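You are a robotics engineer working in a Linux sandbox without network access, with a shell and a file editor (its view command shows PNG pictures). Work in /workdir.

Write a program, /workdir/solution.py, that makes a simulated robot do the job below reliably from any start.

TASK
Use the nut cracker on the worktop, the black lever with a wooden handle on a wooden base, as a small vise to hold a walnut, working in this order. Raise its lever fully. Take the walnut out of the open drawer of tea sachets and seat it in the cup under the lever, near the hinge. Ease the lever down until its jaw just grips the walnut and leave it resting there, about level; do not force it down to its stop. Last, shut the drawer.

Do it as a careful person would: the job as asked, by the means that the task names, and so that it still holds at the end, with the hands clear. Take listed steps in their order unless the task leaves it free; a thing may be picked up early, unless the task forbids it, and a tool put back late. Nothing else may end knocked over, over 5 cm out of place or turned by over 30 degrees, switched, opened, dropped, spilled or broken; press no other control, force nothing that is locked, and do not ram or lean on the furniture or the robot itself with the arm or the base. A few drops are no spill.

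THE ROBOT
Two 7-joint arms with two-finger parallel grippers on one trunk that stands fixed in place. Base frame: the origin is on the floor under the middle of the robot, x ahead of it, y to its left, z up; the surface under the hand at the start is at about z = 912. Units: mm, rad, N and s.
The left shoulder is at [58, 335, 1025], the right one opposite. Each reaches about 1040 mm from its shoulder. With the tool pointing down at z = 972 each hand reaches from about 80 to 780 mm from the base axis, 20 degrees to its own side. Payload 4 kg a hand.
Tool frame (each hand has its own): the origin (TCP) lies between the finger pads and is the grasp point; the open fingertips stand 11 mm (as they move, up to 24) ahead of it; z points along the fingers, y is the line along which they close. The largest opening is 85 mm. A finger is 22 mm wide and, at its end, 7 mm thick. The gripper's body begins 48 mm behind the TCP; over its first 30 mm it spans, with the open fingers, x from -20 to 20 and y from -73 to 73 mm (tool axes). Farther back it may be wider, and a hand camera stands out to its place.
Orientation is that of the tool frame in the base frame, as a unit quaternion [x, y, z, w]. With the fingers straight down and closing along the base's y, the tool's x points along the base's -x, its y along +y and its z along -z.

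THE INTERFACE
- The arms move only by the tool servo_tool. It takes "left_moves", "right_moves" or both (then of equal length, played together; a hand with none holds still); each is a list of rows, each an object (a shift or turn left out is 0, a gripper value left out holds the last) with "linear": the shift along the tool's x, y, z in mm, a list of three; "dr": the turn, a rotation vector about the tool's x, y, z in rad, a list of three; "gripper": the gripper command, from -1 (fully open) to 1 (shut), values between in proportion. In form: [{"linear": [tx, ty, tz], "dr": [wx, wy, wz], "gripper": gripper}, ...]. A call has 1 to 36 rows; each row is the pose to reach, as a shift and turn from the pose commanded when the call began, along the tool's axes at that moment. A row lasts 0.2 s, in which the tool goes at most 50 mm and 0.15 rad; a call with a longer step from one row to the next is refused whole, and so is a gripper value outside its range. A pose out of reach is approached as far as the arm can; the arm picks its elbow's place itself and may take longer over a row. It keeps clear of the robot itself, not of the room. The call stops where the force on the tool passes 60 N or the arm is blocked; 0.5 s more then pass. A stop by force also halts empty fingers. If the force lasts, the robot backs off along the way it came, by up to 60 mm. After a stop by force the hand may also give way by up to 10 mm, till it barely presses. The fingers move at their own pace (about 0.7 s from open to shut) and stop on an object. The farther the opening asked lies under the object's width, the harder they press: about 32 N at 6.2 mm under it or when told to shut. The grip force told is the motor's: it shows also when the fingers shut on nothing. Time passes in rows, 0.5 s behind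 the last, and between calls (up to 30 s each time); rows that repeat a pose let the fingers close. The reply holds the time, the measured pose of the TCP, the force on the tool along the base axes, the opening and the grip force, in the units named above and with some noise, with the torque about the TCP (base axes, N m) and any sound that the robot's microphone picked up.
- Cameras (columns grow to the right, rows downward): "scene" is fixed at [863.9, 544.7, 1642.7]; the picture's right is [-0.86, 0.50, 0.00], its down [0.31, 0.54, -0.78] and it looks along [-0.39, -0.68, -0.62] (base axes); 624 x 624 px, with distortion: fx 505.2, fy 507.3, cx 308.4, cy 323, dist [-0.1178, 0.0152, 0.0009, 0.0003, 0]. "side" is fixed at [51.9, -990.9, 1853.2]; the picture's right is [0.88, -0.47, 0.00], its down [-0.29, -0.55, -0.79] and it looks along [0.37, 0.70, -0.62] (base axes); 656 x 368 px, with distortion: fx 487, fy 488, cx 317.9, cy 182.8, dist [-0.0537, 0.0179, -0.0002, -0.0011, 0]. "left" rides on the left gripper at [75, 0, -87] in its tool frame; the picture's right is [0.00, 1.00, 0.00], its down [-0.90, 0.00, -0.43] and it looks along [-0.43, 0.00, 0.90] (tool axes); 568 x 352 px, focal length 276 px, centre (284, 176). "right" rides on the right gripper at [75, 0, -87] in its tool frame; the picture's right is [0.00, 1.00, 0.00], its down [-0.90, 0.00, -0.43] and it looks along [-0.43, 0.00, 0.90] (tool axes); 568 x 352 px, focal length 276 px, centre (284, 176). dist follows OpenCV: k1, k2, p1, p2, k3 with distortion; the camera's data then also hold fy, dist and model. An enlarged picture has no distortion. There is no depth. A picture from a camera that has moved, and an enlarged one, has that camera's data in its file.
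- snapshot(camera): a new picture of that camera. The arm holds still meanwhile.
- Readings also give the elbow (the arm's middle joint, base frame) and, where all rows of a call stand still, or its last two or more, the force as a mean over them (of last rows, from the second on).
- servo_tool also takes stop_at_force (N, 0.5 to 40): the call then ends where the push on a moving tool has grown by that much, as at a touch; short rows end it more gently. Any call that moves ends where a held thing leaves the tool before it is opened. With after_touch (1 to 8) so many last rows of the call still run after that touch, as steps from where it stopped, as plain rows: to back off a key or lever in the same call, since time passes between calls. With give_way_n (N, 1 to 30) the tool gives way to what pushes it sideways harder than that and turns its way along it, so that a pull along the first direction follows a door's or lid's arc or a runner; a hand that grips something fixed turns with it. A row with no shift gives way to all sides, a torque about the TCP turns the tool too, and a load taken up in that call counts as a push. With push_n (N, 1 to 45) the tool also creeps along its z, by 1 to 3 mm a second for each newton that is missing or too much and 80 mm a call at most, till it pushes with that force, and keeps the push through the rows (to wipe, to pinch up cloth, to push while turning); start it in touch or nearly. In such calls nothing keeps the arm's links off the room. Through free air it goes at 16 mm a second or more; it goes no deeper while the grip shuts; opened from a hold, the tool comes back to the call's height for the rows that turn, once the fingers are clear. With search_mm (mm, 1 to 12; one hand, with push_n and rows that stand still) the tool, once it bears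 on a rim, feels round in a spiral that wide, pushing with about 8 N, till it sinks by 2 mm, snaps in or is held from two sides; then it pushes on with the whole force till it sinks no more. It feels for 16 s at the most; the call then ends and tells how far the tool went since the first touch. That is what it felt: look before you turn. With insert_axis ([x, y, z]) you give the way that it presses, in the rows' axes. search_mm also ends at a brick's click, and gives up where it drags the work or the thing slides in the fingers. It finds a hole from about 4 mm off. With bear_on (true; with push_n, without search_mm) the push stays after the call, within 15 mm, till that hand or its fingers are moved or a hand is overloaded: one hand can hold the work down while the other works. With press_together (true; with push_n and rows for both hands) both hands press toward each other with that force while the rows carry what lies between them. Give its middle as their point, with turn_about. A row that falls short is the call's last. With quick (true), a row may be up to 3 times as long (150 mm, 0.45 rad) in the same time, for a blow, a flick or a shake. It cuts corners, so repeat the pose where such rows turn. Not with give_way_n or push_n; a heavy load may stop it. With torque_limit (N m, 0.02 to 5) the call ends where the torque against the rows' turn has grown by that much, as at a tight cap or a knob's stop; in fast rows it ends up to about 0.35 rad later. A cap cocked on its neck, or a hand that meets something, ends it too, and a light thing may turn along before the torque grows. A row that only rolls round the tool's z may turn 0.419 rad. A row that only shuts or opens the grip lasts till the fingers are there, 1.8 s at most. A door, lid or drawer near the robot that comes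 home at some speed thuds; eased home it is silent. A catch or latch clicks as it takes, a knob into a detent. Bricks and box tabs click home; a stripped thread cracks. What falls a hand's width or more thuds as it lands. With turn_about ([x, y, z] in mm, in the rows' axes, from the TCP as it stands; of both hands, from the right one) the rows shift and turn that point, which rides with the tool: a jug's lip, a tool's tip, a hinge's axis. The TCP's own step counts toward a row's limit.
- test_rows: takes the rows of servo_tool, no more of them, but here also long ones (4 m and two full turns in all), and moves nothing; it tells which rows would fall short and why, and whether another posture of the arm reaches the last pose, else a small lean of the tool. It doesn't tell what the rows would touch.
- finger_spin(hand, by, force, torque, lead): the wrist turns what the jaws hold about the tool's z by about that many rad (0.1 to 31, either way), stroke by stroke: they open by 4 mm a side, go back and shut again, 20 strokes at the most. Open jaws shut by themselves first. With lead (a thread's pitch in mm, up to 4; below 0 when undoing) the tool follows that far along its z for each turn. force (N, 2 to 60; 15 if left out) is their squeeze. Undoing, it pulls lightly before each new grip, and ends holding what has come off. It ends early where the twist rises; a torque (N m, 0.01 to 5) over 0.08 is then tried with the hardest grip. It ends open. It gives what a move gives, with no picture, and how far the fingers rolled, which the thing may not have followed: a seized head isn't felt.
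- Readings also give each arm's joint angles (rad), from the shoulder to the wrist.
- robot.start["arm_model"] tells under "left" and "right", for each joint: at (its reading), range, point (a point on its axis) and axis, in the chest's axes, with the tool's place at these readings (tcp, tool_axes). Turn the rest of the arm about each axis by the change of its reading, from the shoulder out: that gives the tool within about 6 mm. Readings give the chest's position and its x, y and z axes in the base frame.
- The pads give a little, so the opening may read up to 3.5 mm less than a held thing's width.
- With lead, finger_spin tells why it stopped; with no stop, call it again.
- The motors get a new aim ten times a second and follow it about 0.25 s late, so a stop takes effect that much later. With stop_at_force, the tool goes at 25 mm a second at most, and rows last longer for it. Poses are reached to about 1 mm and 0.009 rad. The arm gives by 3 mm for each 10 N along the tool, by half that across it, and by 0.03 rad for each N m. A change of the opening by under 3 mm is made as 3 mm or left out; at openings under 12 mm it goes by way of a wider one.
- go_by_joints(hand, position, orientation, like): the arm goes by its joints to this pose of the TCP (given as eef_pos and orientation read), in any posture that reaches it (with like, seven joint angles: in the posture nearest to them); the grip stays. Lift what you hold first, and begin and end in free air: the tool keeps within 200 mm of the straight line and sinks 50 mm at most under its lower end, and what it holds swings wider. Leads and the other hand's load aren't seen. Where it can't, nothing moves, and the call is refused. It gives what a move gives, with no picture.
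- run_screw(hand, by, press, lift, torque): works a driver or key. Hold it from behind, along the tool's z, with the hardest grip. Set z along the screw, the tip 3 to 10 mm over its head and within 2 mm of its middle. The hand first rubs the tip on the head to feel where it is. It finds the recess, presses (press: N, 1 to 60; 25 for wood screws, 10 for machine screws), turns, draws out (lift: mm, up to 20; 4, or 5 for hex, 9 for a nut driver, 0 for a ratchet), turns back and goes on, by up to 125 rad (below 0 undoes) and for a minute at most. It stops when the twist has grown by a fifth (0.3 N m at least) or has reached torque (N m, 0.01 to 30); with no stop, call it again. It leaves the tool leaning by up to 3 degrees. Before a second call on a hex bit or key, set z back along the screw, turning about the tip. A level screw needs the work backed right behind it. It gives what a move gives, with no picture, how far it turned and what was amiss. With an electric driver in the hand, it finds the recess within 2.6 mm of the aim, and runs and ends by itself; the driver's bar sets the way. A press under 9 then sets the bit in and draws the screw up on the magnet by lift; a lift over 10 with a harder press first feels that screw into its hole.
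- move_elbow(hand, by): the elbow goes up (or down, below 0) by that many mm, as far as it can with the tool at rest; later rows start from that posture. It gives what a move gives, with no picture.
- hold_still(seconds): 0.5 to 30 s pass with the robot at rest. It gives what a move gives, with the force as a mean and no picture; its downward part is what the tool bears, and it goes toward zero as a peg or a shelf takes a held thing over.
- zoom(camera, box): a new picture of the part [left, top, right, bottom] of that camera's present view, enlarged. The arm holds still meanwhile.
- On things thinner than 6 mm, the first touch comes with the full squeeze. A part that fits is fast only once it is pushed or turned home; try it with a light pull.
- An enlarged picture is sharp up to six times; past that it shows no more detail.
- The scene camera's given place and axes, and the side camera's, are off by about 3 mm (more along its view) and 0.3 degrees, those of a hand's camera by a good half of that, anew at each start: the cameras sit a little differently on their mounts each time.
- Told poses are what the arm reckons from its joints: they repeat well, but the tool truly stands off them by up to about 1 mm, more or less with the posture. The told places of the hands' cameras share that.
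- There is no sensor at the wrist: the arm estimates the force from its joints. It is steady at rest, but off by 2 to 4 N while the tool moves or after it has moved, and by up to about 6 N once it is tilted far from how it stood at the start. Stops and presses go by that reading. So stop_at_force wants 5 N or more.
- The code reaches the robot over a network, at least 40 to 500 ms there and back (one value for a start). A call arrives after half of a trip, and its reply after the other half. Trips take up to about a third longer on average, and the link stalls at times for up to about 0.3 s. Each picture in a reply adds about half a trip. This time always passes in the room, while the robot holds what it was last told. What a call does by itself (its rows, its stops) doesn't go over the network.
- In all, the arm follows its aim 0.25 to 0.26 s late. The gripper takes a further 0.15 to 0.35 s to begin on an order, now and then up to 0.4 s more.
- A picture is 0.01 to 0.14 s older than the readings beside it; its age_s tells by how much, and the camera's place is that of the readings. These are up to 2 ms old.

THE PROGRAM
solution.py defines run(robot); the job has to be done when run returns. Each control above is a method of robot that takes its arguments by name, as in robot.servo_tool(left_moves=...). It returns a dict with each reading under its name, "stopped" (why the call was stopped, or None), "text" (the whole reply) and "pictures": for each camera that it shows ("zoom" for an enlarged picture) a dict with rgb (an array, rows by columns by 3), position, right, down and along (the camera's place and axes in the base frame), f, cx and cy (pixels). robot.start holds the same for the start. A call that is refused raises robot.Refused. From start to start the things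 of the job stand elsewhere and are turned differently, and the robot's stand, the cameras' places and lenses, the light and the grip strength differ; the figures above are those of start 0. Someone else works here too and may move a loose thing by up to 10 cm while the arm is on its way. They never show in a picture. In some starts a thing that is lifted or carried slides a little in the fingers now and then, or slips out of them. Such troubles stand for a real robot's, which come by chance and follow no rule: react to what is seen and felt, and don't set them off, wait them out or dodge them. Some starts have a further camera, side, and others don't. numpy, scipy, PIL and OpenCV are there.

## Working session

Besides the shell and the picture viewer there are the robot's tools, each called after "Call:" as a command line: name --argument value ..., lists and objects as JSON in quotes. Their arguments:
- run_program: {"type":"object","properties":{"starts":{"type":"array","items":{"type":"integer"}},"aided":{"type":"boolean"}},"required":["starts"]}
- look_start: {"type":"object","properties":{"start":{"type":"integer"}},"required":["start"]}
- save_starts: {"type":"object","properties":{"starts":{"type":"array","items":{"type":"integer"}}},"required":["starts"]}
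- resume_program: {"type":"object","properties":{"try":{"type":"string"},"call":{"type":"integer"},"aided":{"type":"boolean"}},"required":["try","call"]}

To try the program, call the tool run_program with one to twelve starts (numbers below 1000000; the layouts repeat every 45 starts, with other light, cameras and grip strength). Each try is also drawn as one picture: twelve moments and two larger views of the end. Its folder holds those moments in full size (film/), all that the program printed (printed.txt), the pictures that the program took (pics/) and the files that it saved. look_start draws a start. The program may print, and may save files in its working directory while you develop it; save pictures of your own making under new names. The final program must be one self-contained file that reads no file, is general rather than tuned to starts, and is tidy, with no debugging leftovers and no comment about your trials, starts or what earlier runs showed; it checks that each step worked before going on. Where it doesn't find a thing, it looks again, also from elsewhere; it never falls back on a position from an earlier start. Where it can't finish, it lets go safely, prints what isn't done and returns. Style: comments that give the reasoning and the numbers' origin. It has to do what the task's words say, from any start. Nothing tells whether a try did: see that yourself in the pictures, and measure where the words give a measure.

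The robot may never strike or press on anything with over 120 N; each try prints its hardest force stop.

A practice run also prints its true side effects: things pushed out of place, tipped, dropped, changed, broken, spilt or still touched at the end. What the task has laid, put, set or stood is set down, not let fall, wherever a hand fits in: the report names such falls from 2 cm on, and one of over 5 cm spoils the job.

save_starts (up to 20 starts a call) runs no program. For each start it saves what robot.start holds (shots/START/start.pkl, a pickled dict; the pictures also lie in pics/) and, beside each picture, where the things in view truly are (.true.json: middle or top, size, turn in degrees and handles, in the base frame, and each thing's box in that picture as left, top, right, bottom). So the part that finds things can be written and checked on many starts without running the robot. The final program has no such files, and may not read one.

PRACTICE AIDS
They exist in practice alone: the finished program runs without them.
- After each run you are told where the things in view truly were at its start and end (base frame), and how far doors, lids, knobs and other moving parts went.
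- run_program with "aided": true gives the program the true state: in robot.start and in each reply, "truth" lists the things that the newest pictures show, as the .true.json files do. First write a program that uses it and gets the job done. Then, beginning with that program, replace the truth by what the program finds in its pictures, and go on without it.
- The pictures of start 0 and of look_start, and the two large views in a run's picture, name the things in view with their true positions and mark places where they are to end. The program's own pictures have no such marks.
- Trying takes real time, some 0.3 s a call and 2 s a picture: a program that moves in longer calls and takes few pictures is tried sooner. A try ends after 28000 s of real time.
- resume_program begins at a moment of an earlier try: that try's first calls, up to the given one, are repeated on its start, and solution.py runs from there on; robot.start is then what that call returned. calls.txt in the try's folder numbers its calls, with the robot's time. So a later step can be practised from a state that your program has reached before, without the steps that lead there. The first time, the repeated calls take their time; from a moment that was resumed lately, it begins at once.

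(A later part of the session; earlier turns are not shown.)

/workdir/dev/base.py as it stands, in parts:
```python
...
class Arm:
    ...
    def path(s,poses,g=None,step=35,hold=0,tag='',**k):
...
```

Call:
run_program --starts '[171,172,173,174,175,176,177,178,179,180,181,210]'

```text
start 171: the program ran to its end; ended at 284 s after 128 calls; force stops 0; side effects: none; picture: runs/037_start171/film.png
truly, at the start (base frame, mm): nut cracker lever middle [521.0, -310.0, 961.0], turned to -6.0 degrees (shut -6.0, open 80.0); walnut middle [739.0, 156.0, 765.0], turned 64.0 degrees; nut cracker cup top [585.0, -374.0, 935.0], turned -135.0 degrees; toaster drawer middle [705.0, 138.0, 771.0], slid to 250.0 (shut 0.0, open 340.0); nut cracker middle [535.0, -324.0, 950.0], turned -135.0 degrees
truly, at the end (base frame, mm): nut cracker lever middle [520.0, -311.0, 974.0], turned to -0.4 degrees (shut -6.0, open 80.0); walnut middle [582.0, -378.0, 951.0], turned 19.0 degrees; nut cracker cup top [585.0, -376.0, 935.0], turned -135.0 degrees; toaster drawer middle [882.0, -38.0, 771.0], slid to -0.0 (shut 0.0, open 340.0); tea sachet middle [758.0, -15.0, 749.0], turned -132.0 degrees; tea sachet middle [809.0, 36.0, 749.0], turned -135.0 degrees; tea sachet middle [859.0, 87.0, 749.0], turned -134.0 degrees; dishwasher heavy button middle [459.0, -183.0, 806.0], slid to -0.0 (shut 0.0, open 2.0); tea sachet middle [814.0, -74.0, 749.0], turned -131.0 degrees; dishwasher normal button middle [431.0, -211.0, 806.0], slid to -0.0 (shut 0.0, open 2.0)
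truly, parts that move: nut cracker lever turns from -6 (shut) to 80 (open) degrees: -6 at the start, -6 to 80 on the way, -0.4 at the end; toaster drawer slides from 0 (shut) to 340 (open) mm: 250 at the start, -0 to 250 on the way, -0 at the end; dishwasher quick button slides from 0 (shut) to 2 (open) mm: -0 at the start, -0 to -0 on the way, -0 at the end; dishwasher cancel button slides from 0 (shut) to 2 (open) mm: -0 at the start, -0 to -0 on the way, -0 at the end; dishwasher normal button slides from 0 (shut) to 2 (open) mm: -0 at the start, -0 to -0 on the way, -0 at the end; dishwasher heavy button slides from 0 (shut) to 2 (open) mm: -0 at the start, -0 to -0 on the way, -0 at the end; dishwasher start button slides from 0 (shut) to 2 (open) mm: -0 at the start, -0 to -0 on the way, -0 at the end; browning dial turns from 0 (shut) to 180 (open) degrees: 90 at the start, 90 to 90 on the way, 90 at the end
Done: the lever rests on the walnut at -1.0 degrees, and the drawer is shut.

start 172: the program ran to its end; ended at 291 s after 126 calls; force stops 0; side effects: none; picture: runs/037_start172/film.png
truly, at the start (base frame, mm): nut cracker lever middle [596.0, -383.0, 961.0], turned to -6.0 degrees (shut -6.0, open 80.0); walnut middle [763.0, 134.0, 766.0], turned -38.0 degrees; nut cracker cup top [660.0, -448.0, 935.0], turned -135.0 degrees; toaster drawer middle [705.0, 68.0, 771.0], slid to 250.0 (shut 0.0, open 340.0); tea sachet middle [576.0, 96.0, 749.0], turned -132.0 degrees; tea sachet middle [627.0, 147.0, 749.0], turned -135.0 degrees; tea sachet middle [676.0, 199.0, 749.0], turned -134.0 degrees; tea sachet middle [632.0, 38.0, 749.0], turned -131.0 degrees
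truly, at the end (base frame, mm): nut cracker lever middle [596.0, -383.0, 974.0], turned to -0.4 degrees (shut -6.0, open 80.0); walnut middle [663.0, -451.0, 951.0], turned -118.0 degrees; nut cracker cup top [660.0, -448.0, 935.0], turned -135.0 degrees; toaster drawer middle [882.0, -109.0, 771.0], slid to -0.0 (shut 0.0, open 340.0); tea sachet middle [763.0, -91.0, 749.0], turned -132.0 degrees; tea sachet middle [814.0, -40.0, 749.0], turned -135.0 degrees; tea sachet middle [863.0, 12.0, 749.0], turned -134.0 degrees; dishwasher heavy button middle [459.0, -254.0, 806.0], slid to -0.0 (shut 0.0, open 2.0); dishwasher normal button middle [431.0, -282.0, 806.0], slid to -0.0 (shut 0.0, open 2.0)
truly, parts that move: nut cracker lever turns from -6 (shut) to 80 (open) degrees: -6 at the start, -6 to 80 on the way, -0.4 at the end; toaster drawer slides from 0 (shut) to 340 (open) mm: 250 at the start, -0 to 250 on the way, -0 at the end; dishwasher quick button slides from 0 (shut) to 2 (open) mm: -0 at the start, -0 to -0 on the way, -0 at the end; dishwasher normal button slides from 0 (shut) to 2 (open) mm: -0 at the start, -0 to -0 on the way, -0 at the end; dishwasher cancel button slides from 0 (shut) to 2 (open) mm: -0 at the start, -0 to -0 on the way, -0 at the end; dishwasher heavy button slides from 0 (shut) to 2 (open) mm: -0 at the start, -0 to -0 on the way, -0 at the end; dishwasher start button slides from 0 (shut) to 2 (open) mm: -0 at the start, -0 to -0 on the way, -0 at the end; browning dial turns from 0 (shut) to 180 (open) degrees: 90 at the start, 90 to 90 on the way, 90 at the end
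Done: the lever rests on the walnut at -0.8 degrees, and the drawer is shut.

start 173: the program ran to its end; ended at 298 s after 128 calls; force stops 0; side effects: none; picture: runs/037_start173/film.png
truly, at the start (base frame, mm): nut cracker lever middle [516.0, -315.0, 961.0], turned to -6.0 degrees (shut -6.0, open 80.0); walnut middle [738.0, 188.0, 766.0], turned 76.0 degrees; nut cracker cup top [580.0, -379.0, 935.0], turned -135.0 degrees; toaster drawer middle [705.0, 138.0, 771.0], slid to 250.0 (shut 0.0, open 340.0); nut cracker middle [530.0, -329.0, 950.0], turned -135.0 degrees
truly, at the end (base frame, mm): nut cracker lever middle [515.0, -314.0, 974.0], turned to -0.4 degrees (shut -6.0, open 80.0); walnut middle [581.0, -379.0, 951.0], turned 30.0 degrees; nut cracker cup top [580.0, -378.0, 935.0], turned -135.0 degrees; toaster drawer middle [882.0, -38.0, 771.0], slid to -0.0 (shut 0.0, open 340.0); tea sachet middle [759.0, -17.0, 749.0], turned -132.0 degrees; tea sachet middle [812.0, 33.0, 749.0], turned -135.0 degrees; tea sachet middle [862.0, 83.0, 749.0], turned -134.0 degrees; tea sachet middle [816.0, -75.0, 749.0], turned -131.0 degrees
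truly, parts that move: nut cracker lever turns from -6 (shut) to 80 (open) degrees: -6 at the start, -6 to 80 on the way, -0.4 at the end; toaster drawer slides from 0 (shut) to 340 (open) mm: 250 at the start, -0 to 250 on the way, -0 at the end; dishwasher quick button slides from 0 (shut) to 2 (open) mm: -0 at the start, -0 to -0 on the way, -0 at the end; dishwasher cancel button slides from 0 (shut) to 2 (open) mm: -0 at the start, -0 to -0 on the way, -0 at the end; dishwasher normal button slides from 0 (shut) to 2 (open) mm: -0 at the start, -0 to -0 on the way, -0 at the end; dishwasher start button slides from 0 (shut) to 2 (open) mm: -0 at the start, -0 to -0 on the way, -0 at the end; dishwasher heavy button slides from 0 (shut) to 2 (open) mm: -0 at the start, -0 to -0 on the way, -0 at the end; browning dial turns from 0 (shut) to 180 (open) degrees: 90 at the start, 90 to 90 on the way, 90 at the end
Done: the lever rests on the walnut at -0.4 degrees, and the drawer is shut.

start 174: the program ran to its end; ended at 277 s after 128 calls; force stops 0; side effects: none; picture: runs/037_start174/film.png
truly, at the start (base frame, mm): nut cracker lever middle [500.0, -330.0, 961.0], turned to -6.0 degrees (shut -6.0, open 80.0); walnut middle [646.0, 149.0, 766.0], turned 56.0 degrees; nut cracker cup top [564.0, -395.0, 935.0], turned -135.0 degrees; toaster drawer middle [670.0, 103.0, 771.0], slid to 250.0 (shut 0.0, open 340.0); tea sachet middle [540.0, 131.0, 749.0], turned -132.0 degrees; tea sachet middle [592.0, 182.0, 749.0], turned -135.0 degrees; nut cracker middle [514.0, -345.0, 950.0], turned -135.0 degrees; tea sachet middle [641.0, 234.0, 749.0], turned -134.0 degrees; tea sachet middle [597.0, 73.0, 749.0], turned -131.0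 degrees; tea sachet middle [650.0, 125.0, 749.0], turned -132.0 degrees; tea sachet middle [700.0, 174.0, 749.0], turned -137.0 degrees
truly, at the end (base frame, mm): nut cracker lever middle [500.0, -330.0, 974.0], turned to -0.5 degrees (shut -6.0, open 80.0); walnut middle [568.0, -398.0, 951.0], turned -27.0 degrees; nut cracker cup top [565.0, -394.0, 935.0], turned -135.0 degrees; toaster drawer middle [847.0, -74.0, 771.0], slid to -0.0 (shut 0.0, open 340.0); tea sachet middle [728.0, -56.0, 749.0], turned -132.0 degrees; tea sachet middle [779.0, -5.0, 749.0], turned -135.0 degrees; tea sachet middle [828.0, 47.0, 749.0], turned -134.0 degrees; dishwasher heavy button middle [424.0, -218.0, 806.0], slid to -0.0 (shut 0.0, open 2.0); dishwasher normal button middle [395.0, -247.0, 806.0], slid to -0.0 (shut 0.0, open 2.0)
truly, parts that move: nut cracker lever turns from -6 (shut) to 80 (open) degrees: -6 at the start, -6 to 80 on the way, -0.5 at the end; toaster drawer slides from 0 (shut) to 340 (open) mm: 250 at the start, -0 to 250 on the way, -0 at the end; dishwasher quick button slides from 0 (shut) to 2 (open) mm: -0 at the start, -0 to -0 on the way, -0 at the end; dishwasher normal button slides from 0 (shut) to 2 (open) mm: -0 at the start, -0 to -0 on the way, -0 at the end; dishwasher cancel button slides from 0 (shut) to 2 (open) mm: -0 at the start, -0 to -0 on the way, -0 at the end; dishwasher heavy button slides from 0 (shut) to 2 (open) mm: -0 at the start, -0 to -0 on the way, -0 at the end; dishwasher start button slides from 0 (shut) to 2 (open) mm: -0 at the start, -0 to -0 on the way, -0 at the end; browning dial turns from 0 (shut) to 180 (open) degrees: 90 at the start, 90 to 90 on the way, 90 at the end
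Done: the lever rests on the walnut at -0.7 degrees, and the drawer is shut.

start 175: the program ran to its end; ended at 278 s after 127 calls; force stops 0; side effects: none; picture: runs/037_start175/film.png
truly, at the start (base frame, mm): nut cracker lever middle [562.0, -268.0, 961.0], turned to -6.0 degrees (shut -6.0, open 80.0); walnut middle [703.0, 122.0, 765.0], turned 40.0 degrees; nut cracker cup top [627.0, -332.0, 935.0], turned -135.0 degrees; toaster drawer middle [670.0, 103.0, 771.0], slid to 250.0 (shut 0.0, open 340.0); tea sachet middle [540.0, 132.0, 749.0], turned -132.0 degrees; tea sachet middle [592.0, 182.0, 749.0], turned -135.0 degrees; tea sachet middle [640.0, 234.0, 749.0], turned -134.0 degrees; tea sachet middle [597.0, 73.0, 749.0], turned -131.0 degrees; tea sachet middle [650.0, 125.0, 749.0], turned -132.0 degrees; tea sachet middle [700.0, 175.0, 749.0], turned -137.0 degrees
truly, at the end (base frame, mm): nut cracker lever middle [563.0, -268.0, 974.0], turned to -0.5 degrees (shut -6.0, open 80.0); walnut middle [630.0, -338.0, 951.0], turned 17.0 degrees; nut cracker cup top [627.0, -333.0, 935.0], turned -135.0 degrees; toaster drawer middle [847.0, -74.0, 771.0], slid to -0.0 (shut 0.0, open 340.0); tea sachet middle [727.0, -55.0, 749.0], turned -132.0 degrees; tea sachet middle [779.0, -5.0, 749.0], turned -135.0 degrees; tea sachet middle [828.0, 47.0, 749.0], turned -134.0 degrees; weather radio middle [414.0, 541.0, 1674.0], turned -45.0 degrees; tea sachet middle [783.0, -113.0, 749.0], turned -131.0 degrees; nut cracker middle [578.0, -283.0, 950.0], turned -135.0 degrees
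truly, parts that move: nut cracker lever turns from -6 (shut) to 80 (open) degrees: -6 at the start, -6 to 80 on the way, -0.5 at the end; toaster drawer slides from 0 (shut) to 340 (open) mm: 250 at the start, -0 to 250 on the way, -0 at the end; dishwasher normal button slides from 0 (shut) to 2 (open) mm: -0 at the start, -0 to -0 on the way, -0 at the end; dishwasher quick button slides from 0 (shut) to 2 (open) mm: -0 at the start, -0 to -0 on the way, -0 at the end; dishwasher heavy button slides from 0 (shut) to 2 (open) mm: -0 at the start, -0 to -0 on the way, -0 at the end; dishwasher cancel button slides from 0 (shut) to 2 (open) mm: -0 at the start, -0 to -0 on the way, -0 at the end; dishwasher start button slides from 0 (shut) to 2 (open) mm: -0 at the start, -0 to -0 on the way, -0 at the end; browning dial turns from 0 (shut) to 180 (open) degrees: 90 at the start, 90 to 90 on the way, 90 at the end
Done: the lever rests on the walnut at -0.7 degrees, and the drawer is shut.

start 176: the program ran to its end; ended at 318 s after 130 calls; force stops 0; side effects: none; picture: runs/037_start176/film.png
truly, at the start (base frame, mm): nut cracker lever middle [496.0, -335.0, 961.0], turned to -6.0 degrees (shut -6.0, open 80.0); walnut middle [784.0, 171.0, 766.0], turned -22.0 degrees; nut cracker cup top [560.0, -399.0, 935.0], turned -135.0 degrees; toaster drawer middle [705.0, 138.0, 771.0], slid to 250.0 (shut 0.0, open 340.0); nut cracker middle [510.0, -349.0, 950.0], turned -135.0 degrees
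truly, at the end (base frame, mm): nut cracker lever middle [497.0, -335.0, 974.0], turned to -0.5 degrees (shut -6.0, open 80.0); walnut middle [565.0, -403.0, 951.0], turned -72.0 degrees; nut cracker cup top [562.0, -400.0, 935.0], turned -135.0 degrees; toaster drawer middle [882.0, -38.0, 771.0], slid to -0.0 (shut 0.0, open 340.0); tea sachet middle [757.0, -14.0, 749.0], turned -132.0 degrees; tea sachet middle [808.0, 37.0, 749.0], turned -135.0 degrees; tea sachet middle [857.0, 89.0, 749.0], turned -134.0 degrees; tea sachet middle [813.0, -72.0, 749.0], turned -131.0 degrees
truly, parts that move: nut cracker lever turns from -6 (shut) to 80 (open) degrees: -6 at the start, -6 to 80 on the way, -0.5 at the end; toaster drawer slides from 0 (shut) to 340 (open) mm: 250 at the start, -0 to 250 on the way, -0 at the end; dishwasher quick button slides from 0 (shut) to 2 (open) mm: -0 at the start, -0 to -0 on the way, -0 at the end; dishwasher cancel button slides from 0 (shut) to 2 (open) mm: -0 at the start, -0 to -0 on the way, -0 at the end; dishwasher normal button slides from 0 (shut) to 2 (open) mm: -0 at the start, -0 to -0 on the way, -0 at the end; dishwasher heavy button slides from 0 (shut) to 2 (open) mm: -0 at the start, -0 to -0 on the way, -0 at the end; dishwasher start button slides from 0 (shut) to 2 (open) mm: -0 at the start, -0 to -0 on the way, -0 at the end; dishwasher door turns from 0 (shut) to 88 (open) degrees: 0 at the start, 0 to 0 on the way, 0 at the end
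Done: the lever rests on the walnut at -0.8 degrees, and the drawer is shut.

start 177: the program ran to its end; ended at 267 s after 126 calls; force stops 0; side effects: none; picture: runs/037_start177/film.png
truly, at the start (base frame, mm): nut cracker lever middle [641.0, -260.0, 961.0], turned to -6.0 degrees (shut -6.0, open 80.0); walnut middle [739.0, 86.0, 765.0], turned -67.0 degrees; nut cracker cup top [705.0, -324.0, 935.0], turned -135.0 degrees; toaster drawer middle [705.0, 68.0, 771.0], slid to 250.0 (shut 0.0, open 340.0); tea sachet middle [576.0, 96.0, 749.0], turned -132.0 degrees; tea sachet middle [627.0, 147.0, 749.0], turned -135.0 degrees; tea sachet middle [676.0, 199.0, 749.0], turned -134.0 degrees; tea sachet middle [632.0, 38.0, 749.0], turned -131.0 degrees
truly, at the end (base frame, mm): nut cracker lever middle [639.0, -259.0, 974.0], turned to -0.4 degrees (shut -6.0, open 80.0); walnut middle [702.0, -322.0, 951.0], turned -73.0 degrees; nut cracker cup top [704.0, -324.0, 935.0], turned -135.0 degrees; toaster drawer middle [882.0, -109.0, 771.0], slid to -0.0 (shut 0.0, open 340.0); tea sachet middle [758.0, -86.0, 749.0], turned -132.0 degrees; tea sachet middle [809.0, -35.0, 749.0], turned -135.0 degrees; tea sachet middle [859.0, 16.0, 749.0], turned -134.0 degrees; nut cracker middle [654.0, -274.0, 950.0], turned -135.0 degrees; tea sachet middle [814.0, -144.0, 749.0], turned -131.0 degrees
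truly, parts that move: nut cracker lever turns from -6 (shut) to 80 (open) degrees: -6 at the start, -6 to 80 on the way, -0.4 at the end; toaster drawer slides from 0 (shut) to 340 (open) mm: 250 at the start, -0 to 250 on the way, -0 at the end; dishwasher heavy button slides from 0 (shut) to 2 (open) mm: -0 at the start, -0 to -0 on the way, -0 at the end; dishwasher normal button slides from 0 (shut) to 2 (open) mm: -0 at the start, -0 to -0 on the way, -0 at the end; dishwasher quick button slides from 0 (shut) to 2 (open) mm: -0 at the start, -0 to -0 on the way, -0 at the end; dishwasher cancel button slides from 0 (shut) to 2 (open) mm: -0 at the start, -0 to -0 on the way, -0 at the end; browning dial turns from 0 (shut) to 180 (open) degrees: 90 at the start, 90 to 90 on the way, 90 at the end; toaster cancel button slides from 0 (shut) to 2 (open) mm: -0 at the start, -0 to -0 on the way, -0 at the end
Done: the lever rests on the walnut at -0.5 degrees, and the drawer is shut.

start 178: the program ran to its end; ended at 276 s after 130 calls; force stops 0; side effects: none; picture: runs/037_start178/film.png
truly, at the start (base frame, mm): nut cracker lever middle [614.0, -217.0, 961.0], turned to -6.0 degrees (shut -6.0, open 80.0); walnut middle [719.0, 218.0, 766.0], turned -59.0 degrees; nut cracker cup top [678.0, -281.0, 935.0], turned -135.0 degrees; toaster drawer middle [705.0, 138.0, 771.0], slid to 250.0 (shut 0.0, open 340.0)
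truly, at the end (base frame, mm): nut cracker lever middle [613.0, -216.0, 974.0], turned to -0.4 degrees (shut -6.0, open 80.0); walnut middle [678.0, -280.0, 951.0], turned -133.0 degrees; nut cracker cup top [678.0, -280.0, 935.0], turned -135.0 degrees; toaster drawer middle [882.0, -38.0, 771.0], slid to -0.0 (shut 0.0, open 340.0); tea sachet middle [760.0, -17.0, 749.0], turned -132.0 degrees; tea sachet middle [811.0, 34.0, 749.0], turned -135.0 degrees; tea sachet middle [860.0, 86.0, 749.0], turned -134.0 degrees; nut cracker middle [628.0, -231.0, 950.0], turned -135.0 degrees; tea sachet middle [816.0, -75.0, 749.0], turned -131.0 degrees
truly, parts that move: nut cracker lever turns from -6 (shut) to 80 (open) degrees: -6 at the start, -6 to 80 on the way, -0.4 at the end; toaster drawer slides from 0 (shut) to 340 (open) mm: 250 at the start, -0 to 250 on the way, -0 at the end; dishwasher normal button slides from 0 (shut) to 2 (open) mm: -0 at the start, -0 to -0 on the way, -0 at the end; dishwasher heavy button slides from 0 (shut) to 2 (open) mm: -0 at the start, -0 to -0 on the way, -0 at the end; dishwasher quick button slides from 0 (shut) to 2 (open) mm: -0 at the start, -0 to -0 on the way, -0 at the end; dishwasher cancel button slides from 0 (shut) to 2 (open) mm: -0 at the start, -0 to -0 on the way, -0 at the end; browning dial turns from 0 (shut) to 180 (open) degrees: 90 at the start, 90 to 90 on the way, 90 at the end; toaster cancel button slides from 0 (shut) to 2 (open) mm: -0 at the start, -0 to -0 on the way, -0 at the end
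Done: the lever rests on the walnut at -0.4 degrees, and the drawer is shut.

start 179: the program ran to its end; ended at 290 s after 125 calls; force stops 0; side effects: none; picture: runs/037_start179/film.png
truly, at the start (base frame, mm): nut cracker lever middle [610.0, -328.0, 961.0], turned to -6.0 degrees (shut -6.0, open 80.0); walnut middle [735.0, 222.0, 766.0], turned -165.0 degrees; nut cracker cup top [675.0, -392.0, 935.0], turned -135.0 degrees; toaster drawer middle [705.0, 138.0, 771.0], slid to 250.0 (shut 0.0, open 340.0)
truly, at the end (base frame, mm): nut cracker lever middle [610.0, -325.0, 974.0], turned to -0.4 degrees (shut -6.0, open 80.0); walnut middle [675.0, -389.0, 951.0], turned 115.0 degrees; nut cracker cup top [674.0, -390.0, 935.0], turned -135.0 degrees; toaster drawer middle [882.0, -38.0, 771.0], slid to -0.0 (shut 0.0, open 340.0); tea sachet middle [756.0, -14.0, 749.0], turned -132.0 degrees; tea sachet middle [808.0, 37.0, 749.0], turned -135.0 degrees; tea sachet middle [857.0, 89.0, 749.0], turned -134.0 degrees; dishwasher heavy button middle [459.0, -183.0, 806.0], slid to -0.0 (shut 0.0, open 2.0); tea sachet middle [813.0, -72.0, 749.0], turned -131.0 degrees; dishwasher normal button middle [431.0, -211.0, 806.0], slid to -0.0 (shut 0.0, open 2.0)
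truly, parts that move: nut cracker lever turns from -6 (shut) to 80 (open) degrees: -6 at the start, -6 to 80 on the way, -0.4 at the end; toaster drawer slides from 0 (shut) to 340 (open) mm: 250 at the start, -0 to 250 on the way, -0 at the end; dishwasher quick button slides from 0 (shut) to 2 (open) mm: -0 at the start, -0 to -0 on the way, -0 at the end; dishwasher normal button slides from 0 (shut) to 2 (open) mm: -0 at the start, -0 to -0 on the way, -0 at the end; dishwasher heavy button slides from 0 (shut) to 2 (open) mm: -0 at the start, -0 to -0 on the way, -0 at the end; dishwasher cancel button slides from 0 (shut) to 2 (open) mm: -0 at the start, -0 to -0 on the way, -0 at the end; dishwasher start button slides from 0 (shut) to 2 (open) mm: -0 at the start, -0 to -0 on the way, -0 at the end; browning dial turns from 0 (shut) to 180 (open) degrees: 90 at the start, 90 to 90 on the way, 90 at the end
Done: the lever rests on the walnut at -0.6 degrees, and the drawer is shut.

start 180: the program ran to its end; ended at 308 s after 127 calls; force stops 0; side effects: none; picture: runs/037_start180/film.png
truly, at the start (base frame, mm): nut cracker lever middle [543.0, -287.0, 961.0], turned to -6.0 degrees (shut -6.0, open 80.0); walnut middle [643.0, 124.0, 766.0], turned -122.0 degrees; nut cracker cup top [607.0, -351.0, 935.0], turned -135.0 degrees; toaster drawer middle [670.0, 103.0, 771.0], slid to 250.0 (shut 0.0, open 340.0); tea sachet middle [540.0, 131.0, 749.0], turned -132.0 degrees; tea sachet middle [592.0, 182.0, 749.0], turned -135.0 degrees; tea sachet middle [641.0, 234.0, 749.0], turned -134.0 degrees; nut cracker middle [558.0, -302.0, 950.0], turned -135.0 degrees; tea sachet middle [597.0, 73.0, 749.0], turned -131.0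 degrees; tea sachet middle [650.0, 125.0, 749.0], turned -132.0 degrees; tea sachet middle [700.0, 174.0, 749.0], turned -137.0 degrees
truly, at the end (base frame, mm): nut cracker lever middle [545.0, -286.0, 974.0], turned to -0.5 degrees (shut -6.0, open 80.0); walnut middle [603.0, -348.0, 951.0], turned -147.0 degrees; nut cracker cup top [609.0, -351.0, 935.0], turned -135.0 degrees; toaster drawer middle [847.0, -74.0, 771.0], slid to -0.0 (shut 0.0, open 340.0); tea sachet middle [719.0, -47.0, 749.0], turned -132.0 degrees; tea sachet middle [770.0, 4.0, 749.0], turned -135.0 degrees; tea sachet middle [819.0, 56.0, 749.0], turned -134.0 degrees; dishwasher heavy button middle [424.0, -218.0, 806.0], slid to -0.0 (shut 0.0, open 2.0); tea sachet middle [775.0, -105.0, 749.0], turned -131.0 degrees; dishwasher normal button middle [395.0, -247.0, 806.0], slid to -0.0 (shut 0.0, open 2.0)
truly, parts that move: nut cracker lever turns from -6 (shut) to 80 (open) degrees: -6 at the start, -6 to 80 on the way, -0.5 at the end; toaster drawer slides from 0 (shut) to 340 (open) mm: 250 at the start, -0 to 250 on the way, -0 at the end; dishwasher quick button slides from 0 (shut) to 2 (open) mm: -0 at the start, -0 to -0 on the way, -0 at the end; dishwasher normal button slides from 0 (shut) to 2 (open) mm: -0 at the start, -0 to -0 on the way, -0 at the end; dishwasher heavy button slides from 0 (shut) to 2 (open) mm: -0 at the start, -0 to -0 on the way, -0 at the end; dishwasher cancel button slides from 0 (shut) to 2 (open) mm: -0 at the start, -0 to -0 on the way, -0 at the end; dishwasher start button slides from 0 (shut) to 2 (open) mm: -0 at the start, -0 to -0 on the way, -0 at the end; browning dial turns from 0 (shut) to 180 (open) degrees: 90 at the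 start, 90 to 90 on the way, 90 at the end
Done: the lever rests on the walnut at -0.7 degrees, and the drawer is shut.

start 181: the program ran to its end; ended at 364 s after 159 calls; force stops 0; side effects: none; picture: runs/037_start181/film.png
truly, at the start (base frame, mm): nut cracker lever middle [654.0, -176.0, 961.0], turned to -6.0 degrees (shut -6.0, open 80.0); walnut middle [741.0, 218.0, 766.0], turned 113.0 degrees; nut cracker cup top [718.0, -240.0, 935.0], turned -135.0 degrees; toaster drawer middle [705.0, 138.0, 771.0], slid to 250.0 (shut 0.0, open 340.0)
truly, at the end (base frame, mm): nut cracker lever middle [654.0, -178.0, 967.0], turned to -3.5 degrees (shut -6.0, open 80.0); walnut middle [717.0, -250.0, 950.0], turned -12.0 degrees; nut cracker cup top [717.0, -243.0, 935.0], turned -135.0 degrees; toaster drawer middle [882.0, -38.0, 771.0], slid to -0.0 (shut 0.0, open 340.0); tea sachet middle [754.0, -11.0, 749.0], turned -132.0 degrees; tea sachet middle [805.0, 39.0, 749.0], turned -135.0 degrees; tea sachet middle [854.0, 91.0, 749.0], turned -134.0 degrees; nut cracker middle [668.0, -193.0, 950.0], turned -135.0 degrees; dishwasher heavy button middle [459.0, -183.0, 806.0], slid to -0.0 (shut 0.0, open 2.0); tea sachet middle [810.0, -70.0, 749.0], turned -131.0 degrees; dishwasher normal button middle [431.0, -211.0, 806.0], slid to -0.0 (shut 0.0, open 2.0); tea sachet middle [863.0, -18.0, 749.0], turned -132.0 degrees
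truly, parts that move: nut cracker lever turns from -6 (shut) to 80 (open) degrees: -6 at the start, -6 to 80 on the way, -3.5 at the end; toaster drawer slides from 0 (shut) to 340 (open) mm: 250 at the start, -0 to 250 on the way, -0 at the end; dishwasher heavy button slides from 0 (shut) to 2 (open) mm: -0 at the start, -0 to -0 on the way, -0 at the end; dishwasher normal button slides from 0 (shut) to 2 (open) mm: -0 at the start, -0 to -0 on the way, -0 at the end; dishwasher quick button slides from 0 (shut) to 2 (open) mm: -0 at the start, -0 to -0 on the way, -0 at the end; dishwasher cancel button slides from 0 (shut) to 2 (open) mm: -0 at the start, -0 to -0 on the way, -0 at the end; browning dial turns from 0 (shut) to 180 (open) degrees: 90 at the start, 90 to 90 on the way, 90 at the end; microwave pizza key slides from 0 (shut) to 2 (open) mm: -0 at the start, -0 to -0 on the way, -0 at the end
Could not seat the walnut in the cup at this attempt: the walnut lies beside the cup's middle.
Done: the lever rests on the walnut at -3.7 degrees, and the drawer is shut.

start 210: the program ran to its end; ended at 300 s after 128 calls; force stops 0; side effects: none; picture: runs/037_start210/film.png
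truly, at the start (base frame, mm): nut cracker lever middle [520.0, -311.0, 961.0], turned to -6.0 degrees (shut -6.0, open 80.0); walnut middle [682.0, 180.0, 766.0], turned 155.0 degrees; nut cracker cup top [584.0, -375.0, 935.0], turned -135.0 degrees; toaster drawer middle [705.0, 138.0, 771.0], slid to 250.0 (shut 0.0, open 340.0); nut cracker middle [534.0, -325.0, 950.0], turned -135.0 degrees
truly, at the end (base frame, mm): nut cracker lever middle [520.0, -311.0, 974.0], turned to -0.4 degrees (shut -6.0, open 80.0); walnut middle [585.0, -376.0, 951.0], turned 116.0 degrees; nut cracker cup top [585.0, -375.0, 935.0], turned -135.0 degrees; toaster drawer middle [882.0, -38.0, 771.0], slid to -0.0 (shut 0.0, open 340.0); tea sachet middle [755.0, -12.0, 749.0], turned -132.0 degrees; tea sachet middle [806.0, 39.0, 749.0], turned -135.0 degrees; tea sachet middle [855.0, 91.0, 749.0], turned -134.0 degrees; dishwasher heavy button middle [459.0, -183.0, 806.0], slid to -0.0 (shut 0.0, open 2.0); tea sachet middle [811.0, -70.0, 749.0], turned -131.0 degrees; dishwasher normal button middle [431.0, -211.0, 806.0], slid to -0.0 (shut 0.0, open 2.0)
truly, parts that move: nut cracker lever turns from -6 (shut) to 80 (open) degrees: -6 at the start, -6 to 80 on the way, -0.4 at the end; toaster drawer slides from 0 (shut) to 340 (open) mm: 250 at the start, -0 to 250 on the way, -0 at the end; dishwasher quick button slides from 0 (shut) to 2 (open) mm: -0 at the start, -0 to -0 on the way, -0 at the end; dishwasher normal button slides from 0 (shut) to 2 (open) mm: -0 at the start, -0 to -0 on the way, -0 at the end; dishwasher cancel button slides from 0 (shut) to 2 (open) mm: -0 at the start, -0 to -0 on the way, -0 at the end; dishwasher heavy button slides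 from 0 (shut) to 2 (open) mm: -0 at the start, -0 to -0 on the way, -0 at the end; dishwasher start button slides from 0 (shut) to 2 (open) mm: -0 at the start, -0 to -0 on the way, -0 at the end; browning dial turns from 0 (shut) to 180 (open) degrees: 90 at the start, 90 to 90 on the way, 90 at the end
Done: the lever rests on the walnut at -0.5 degrees, and the drawer is shut.
```

```bash
cd /workdir && cmp solution.py runs/037_start181/solution.py && echo same && python - <<'EOF'
from PIL import Image, ImageDraw
import glob,os
f=[x for x in sorted(glob.glob('runs/037_start181/pics/*.png')) if not os.path.basename(x).startswith('000')]
pairs=[i+1 for i,(a,b) in enumerate(zip(f,f[1:])) if 'right' in a and 'zoom' in b]
sel=[f[pairs[1]],f[pairs[-1]],f[-3]]
W,H=480,298
im=Image.new('RGB',(W*3,H))
for k,x in enumerate(sel):
    t=Image.open(x).convert('RGB')
    if k==2: t=t.crop((220,60,460,210))
    t=t.resize((W,H),Image.LANCZOS); ImageDraw.Draw(t).text((4,4),x[5:],fill='yellow'); im.paste(t,(k*W,0))
im.save('dev/o.png')
EOF
python dev/t11.py 037 | head -3
```

```text
same
037_start181  -3.7 along   3.0 aside  -7.0 len  7.6
037_start171  -1.0 along   0.3 aside  -5.7 len  5.7
037_start172  -0.8 along   5.2 aside   1.0 len  5.3
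```

View /workdir/dev/o.png

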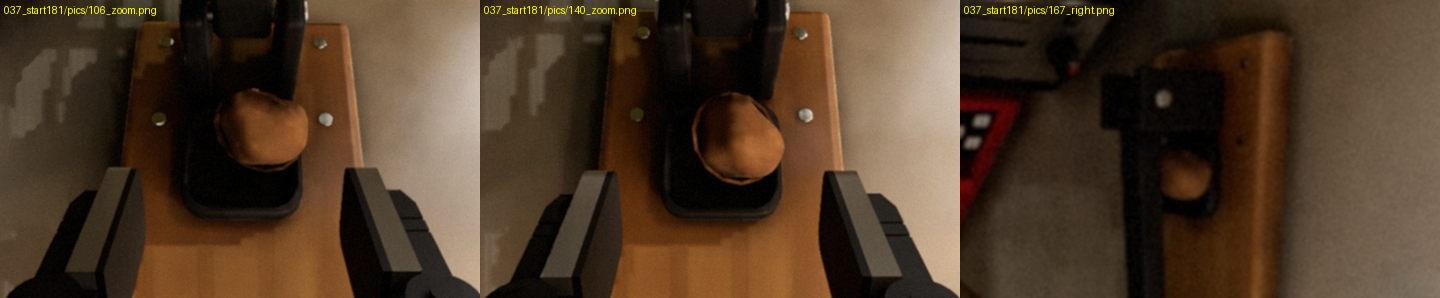

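```bash
cd /workdir && for d in runs/*_start112 runs/*_start121 runs/*_start124; do echo "== $d"; cut -c1-170 $d/printed.txt | uniq -c | head -8; done; cmp solution.py dev/core_037.py && echo "final file in place"
```

```text
== runs/013_start112
      1 Could not raise the lever at this attempt: stopped (right hand): the force on the tool passed its limit at 60 N (the readings are from after the stop); the commanded pose
      1 Traceback (most recent call last):
      1   File "solution.py", line 988, in run
      1     step()
      1     ~~~~^^
      1   File "solution.py", line 705, in raise_lever
      1     self.lift_handle()
      1     ~~~~~~~~~~~~~~~~^^
== runs/014_start112
      2 Could not seat the walnut in the cup at this attempt: the fingers missed the walnut.
      1 Could not seat the walnut in the cup at this attempt: the walnut lies beside the cup's middle.
      1 Could not seat the walnut in the cup at this attempt: there is no room for the hand at the walnut.
      1 Could not seat the walnut in the cup at this attempt: the fingers missed the walnut.
      1 Not done: seat the walnut in the cup; ease the lever onto the walnut; shut the drawer.
== runs/015_start112
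      1 Done: the lever rests on the walnut at -0.6 degrees, and the drawer is shut.
== runs/014_start121
      5 Could not raise the lever at this attempt: the lever did not come up.
      1 Not done: raise the lever; seat the walnut in the cup; ease the lever onto the walnut; shut the drawer.
== runs/015_start121
      1 Done: the lever rests on the walnut at -0.5 degrees, and the drawer is shut.
== runs/014_start124
      5 Could not raise the lever at this attempt: the lever did not come up.
      1 Not done: raise the lever; seat the walnut in the cup; ease the lever onto the walnut; shut the drawer.
final file in place
```

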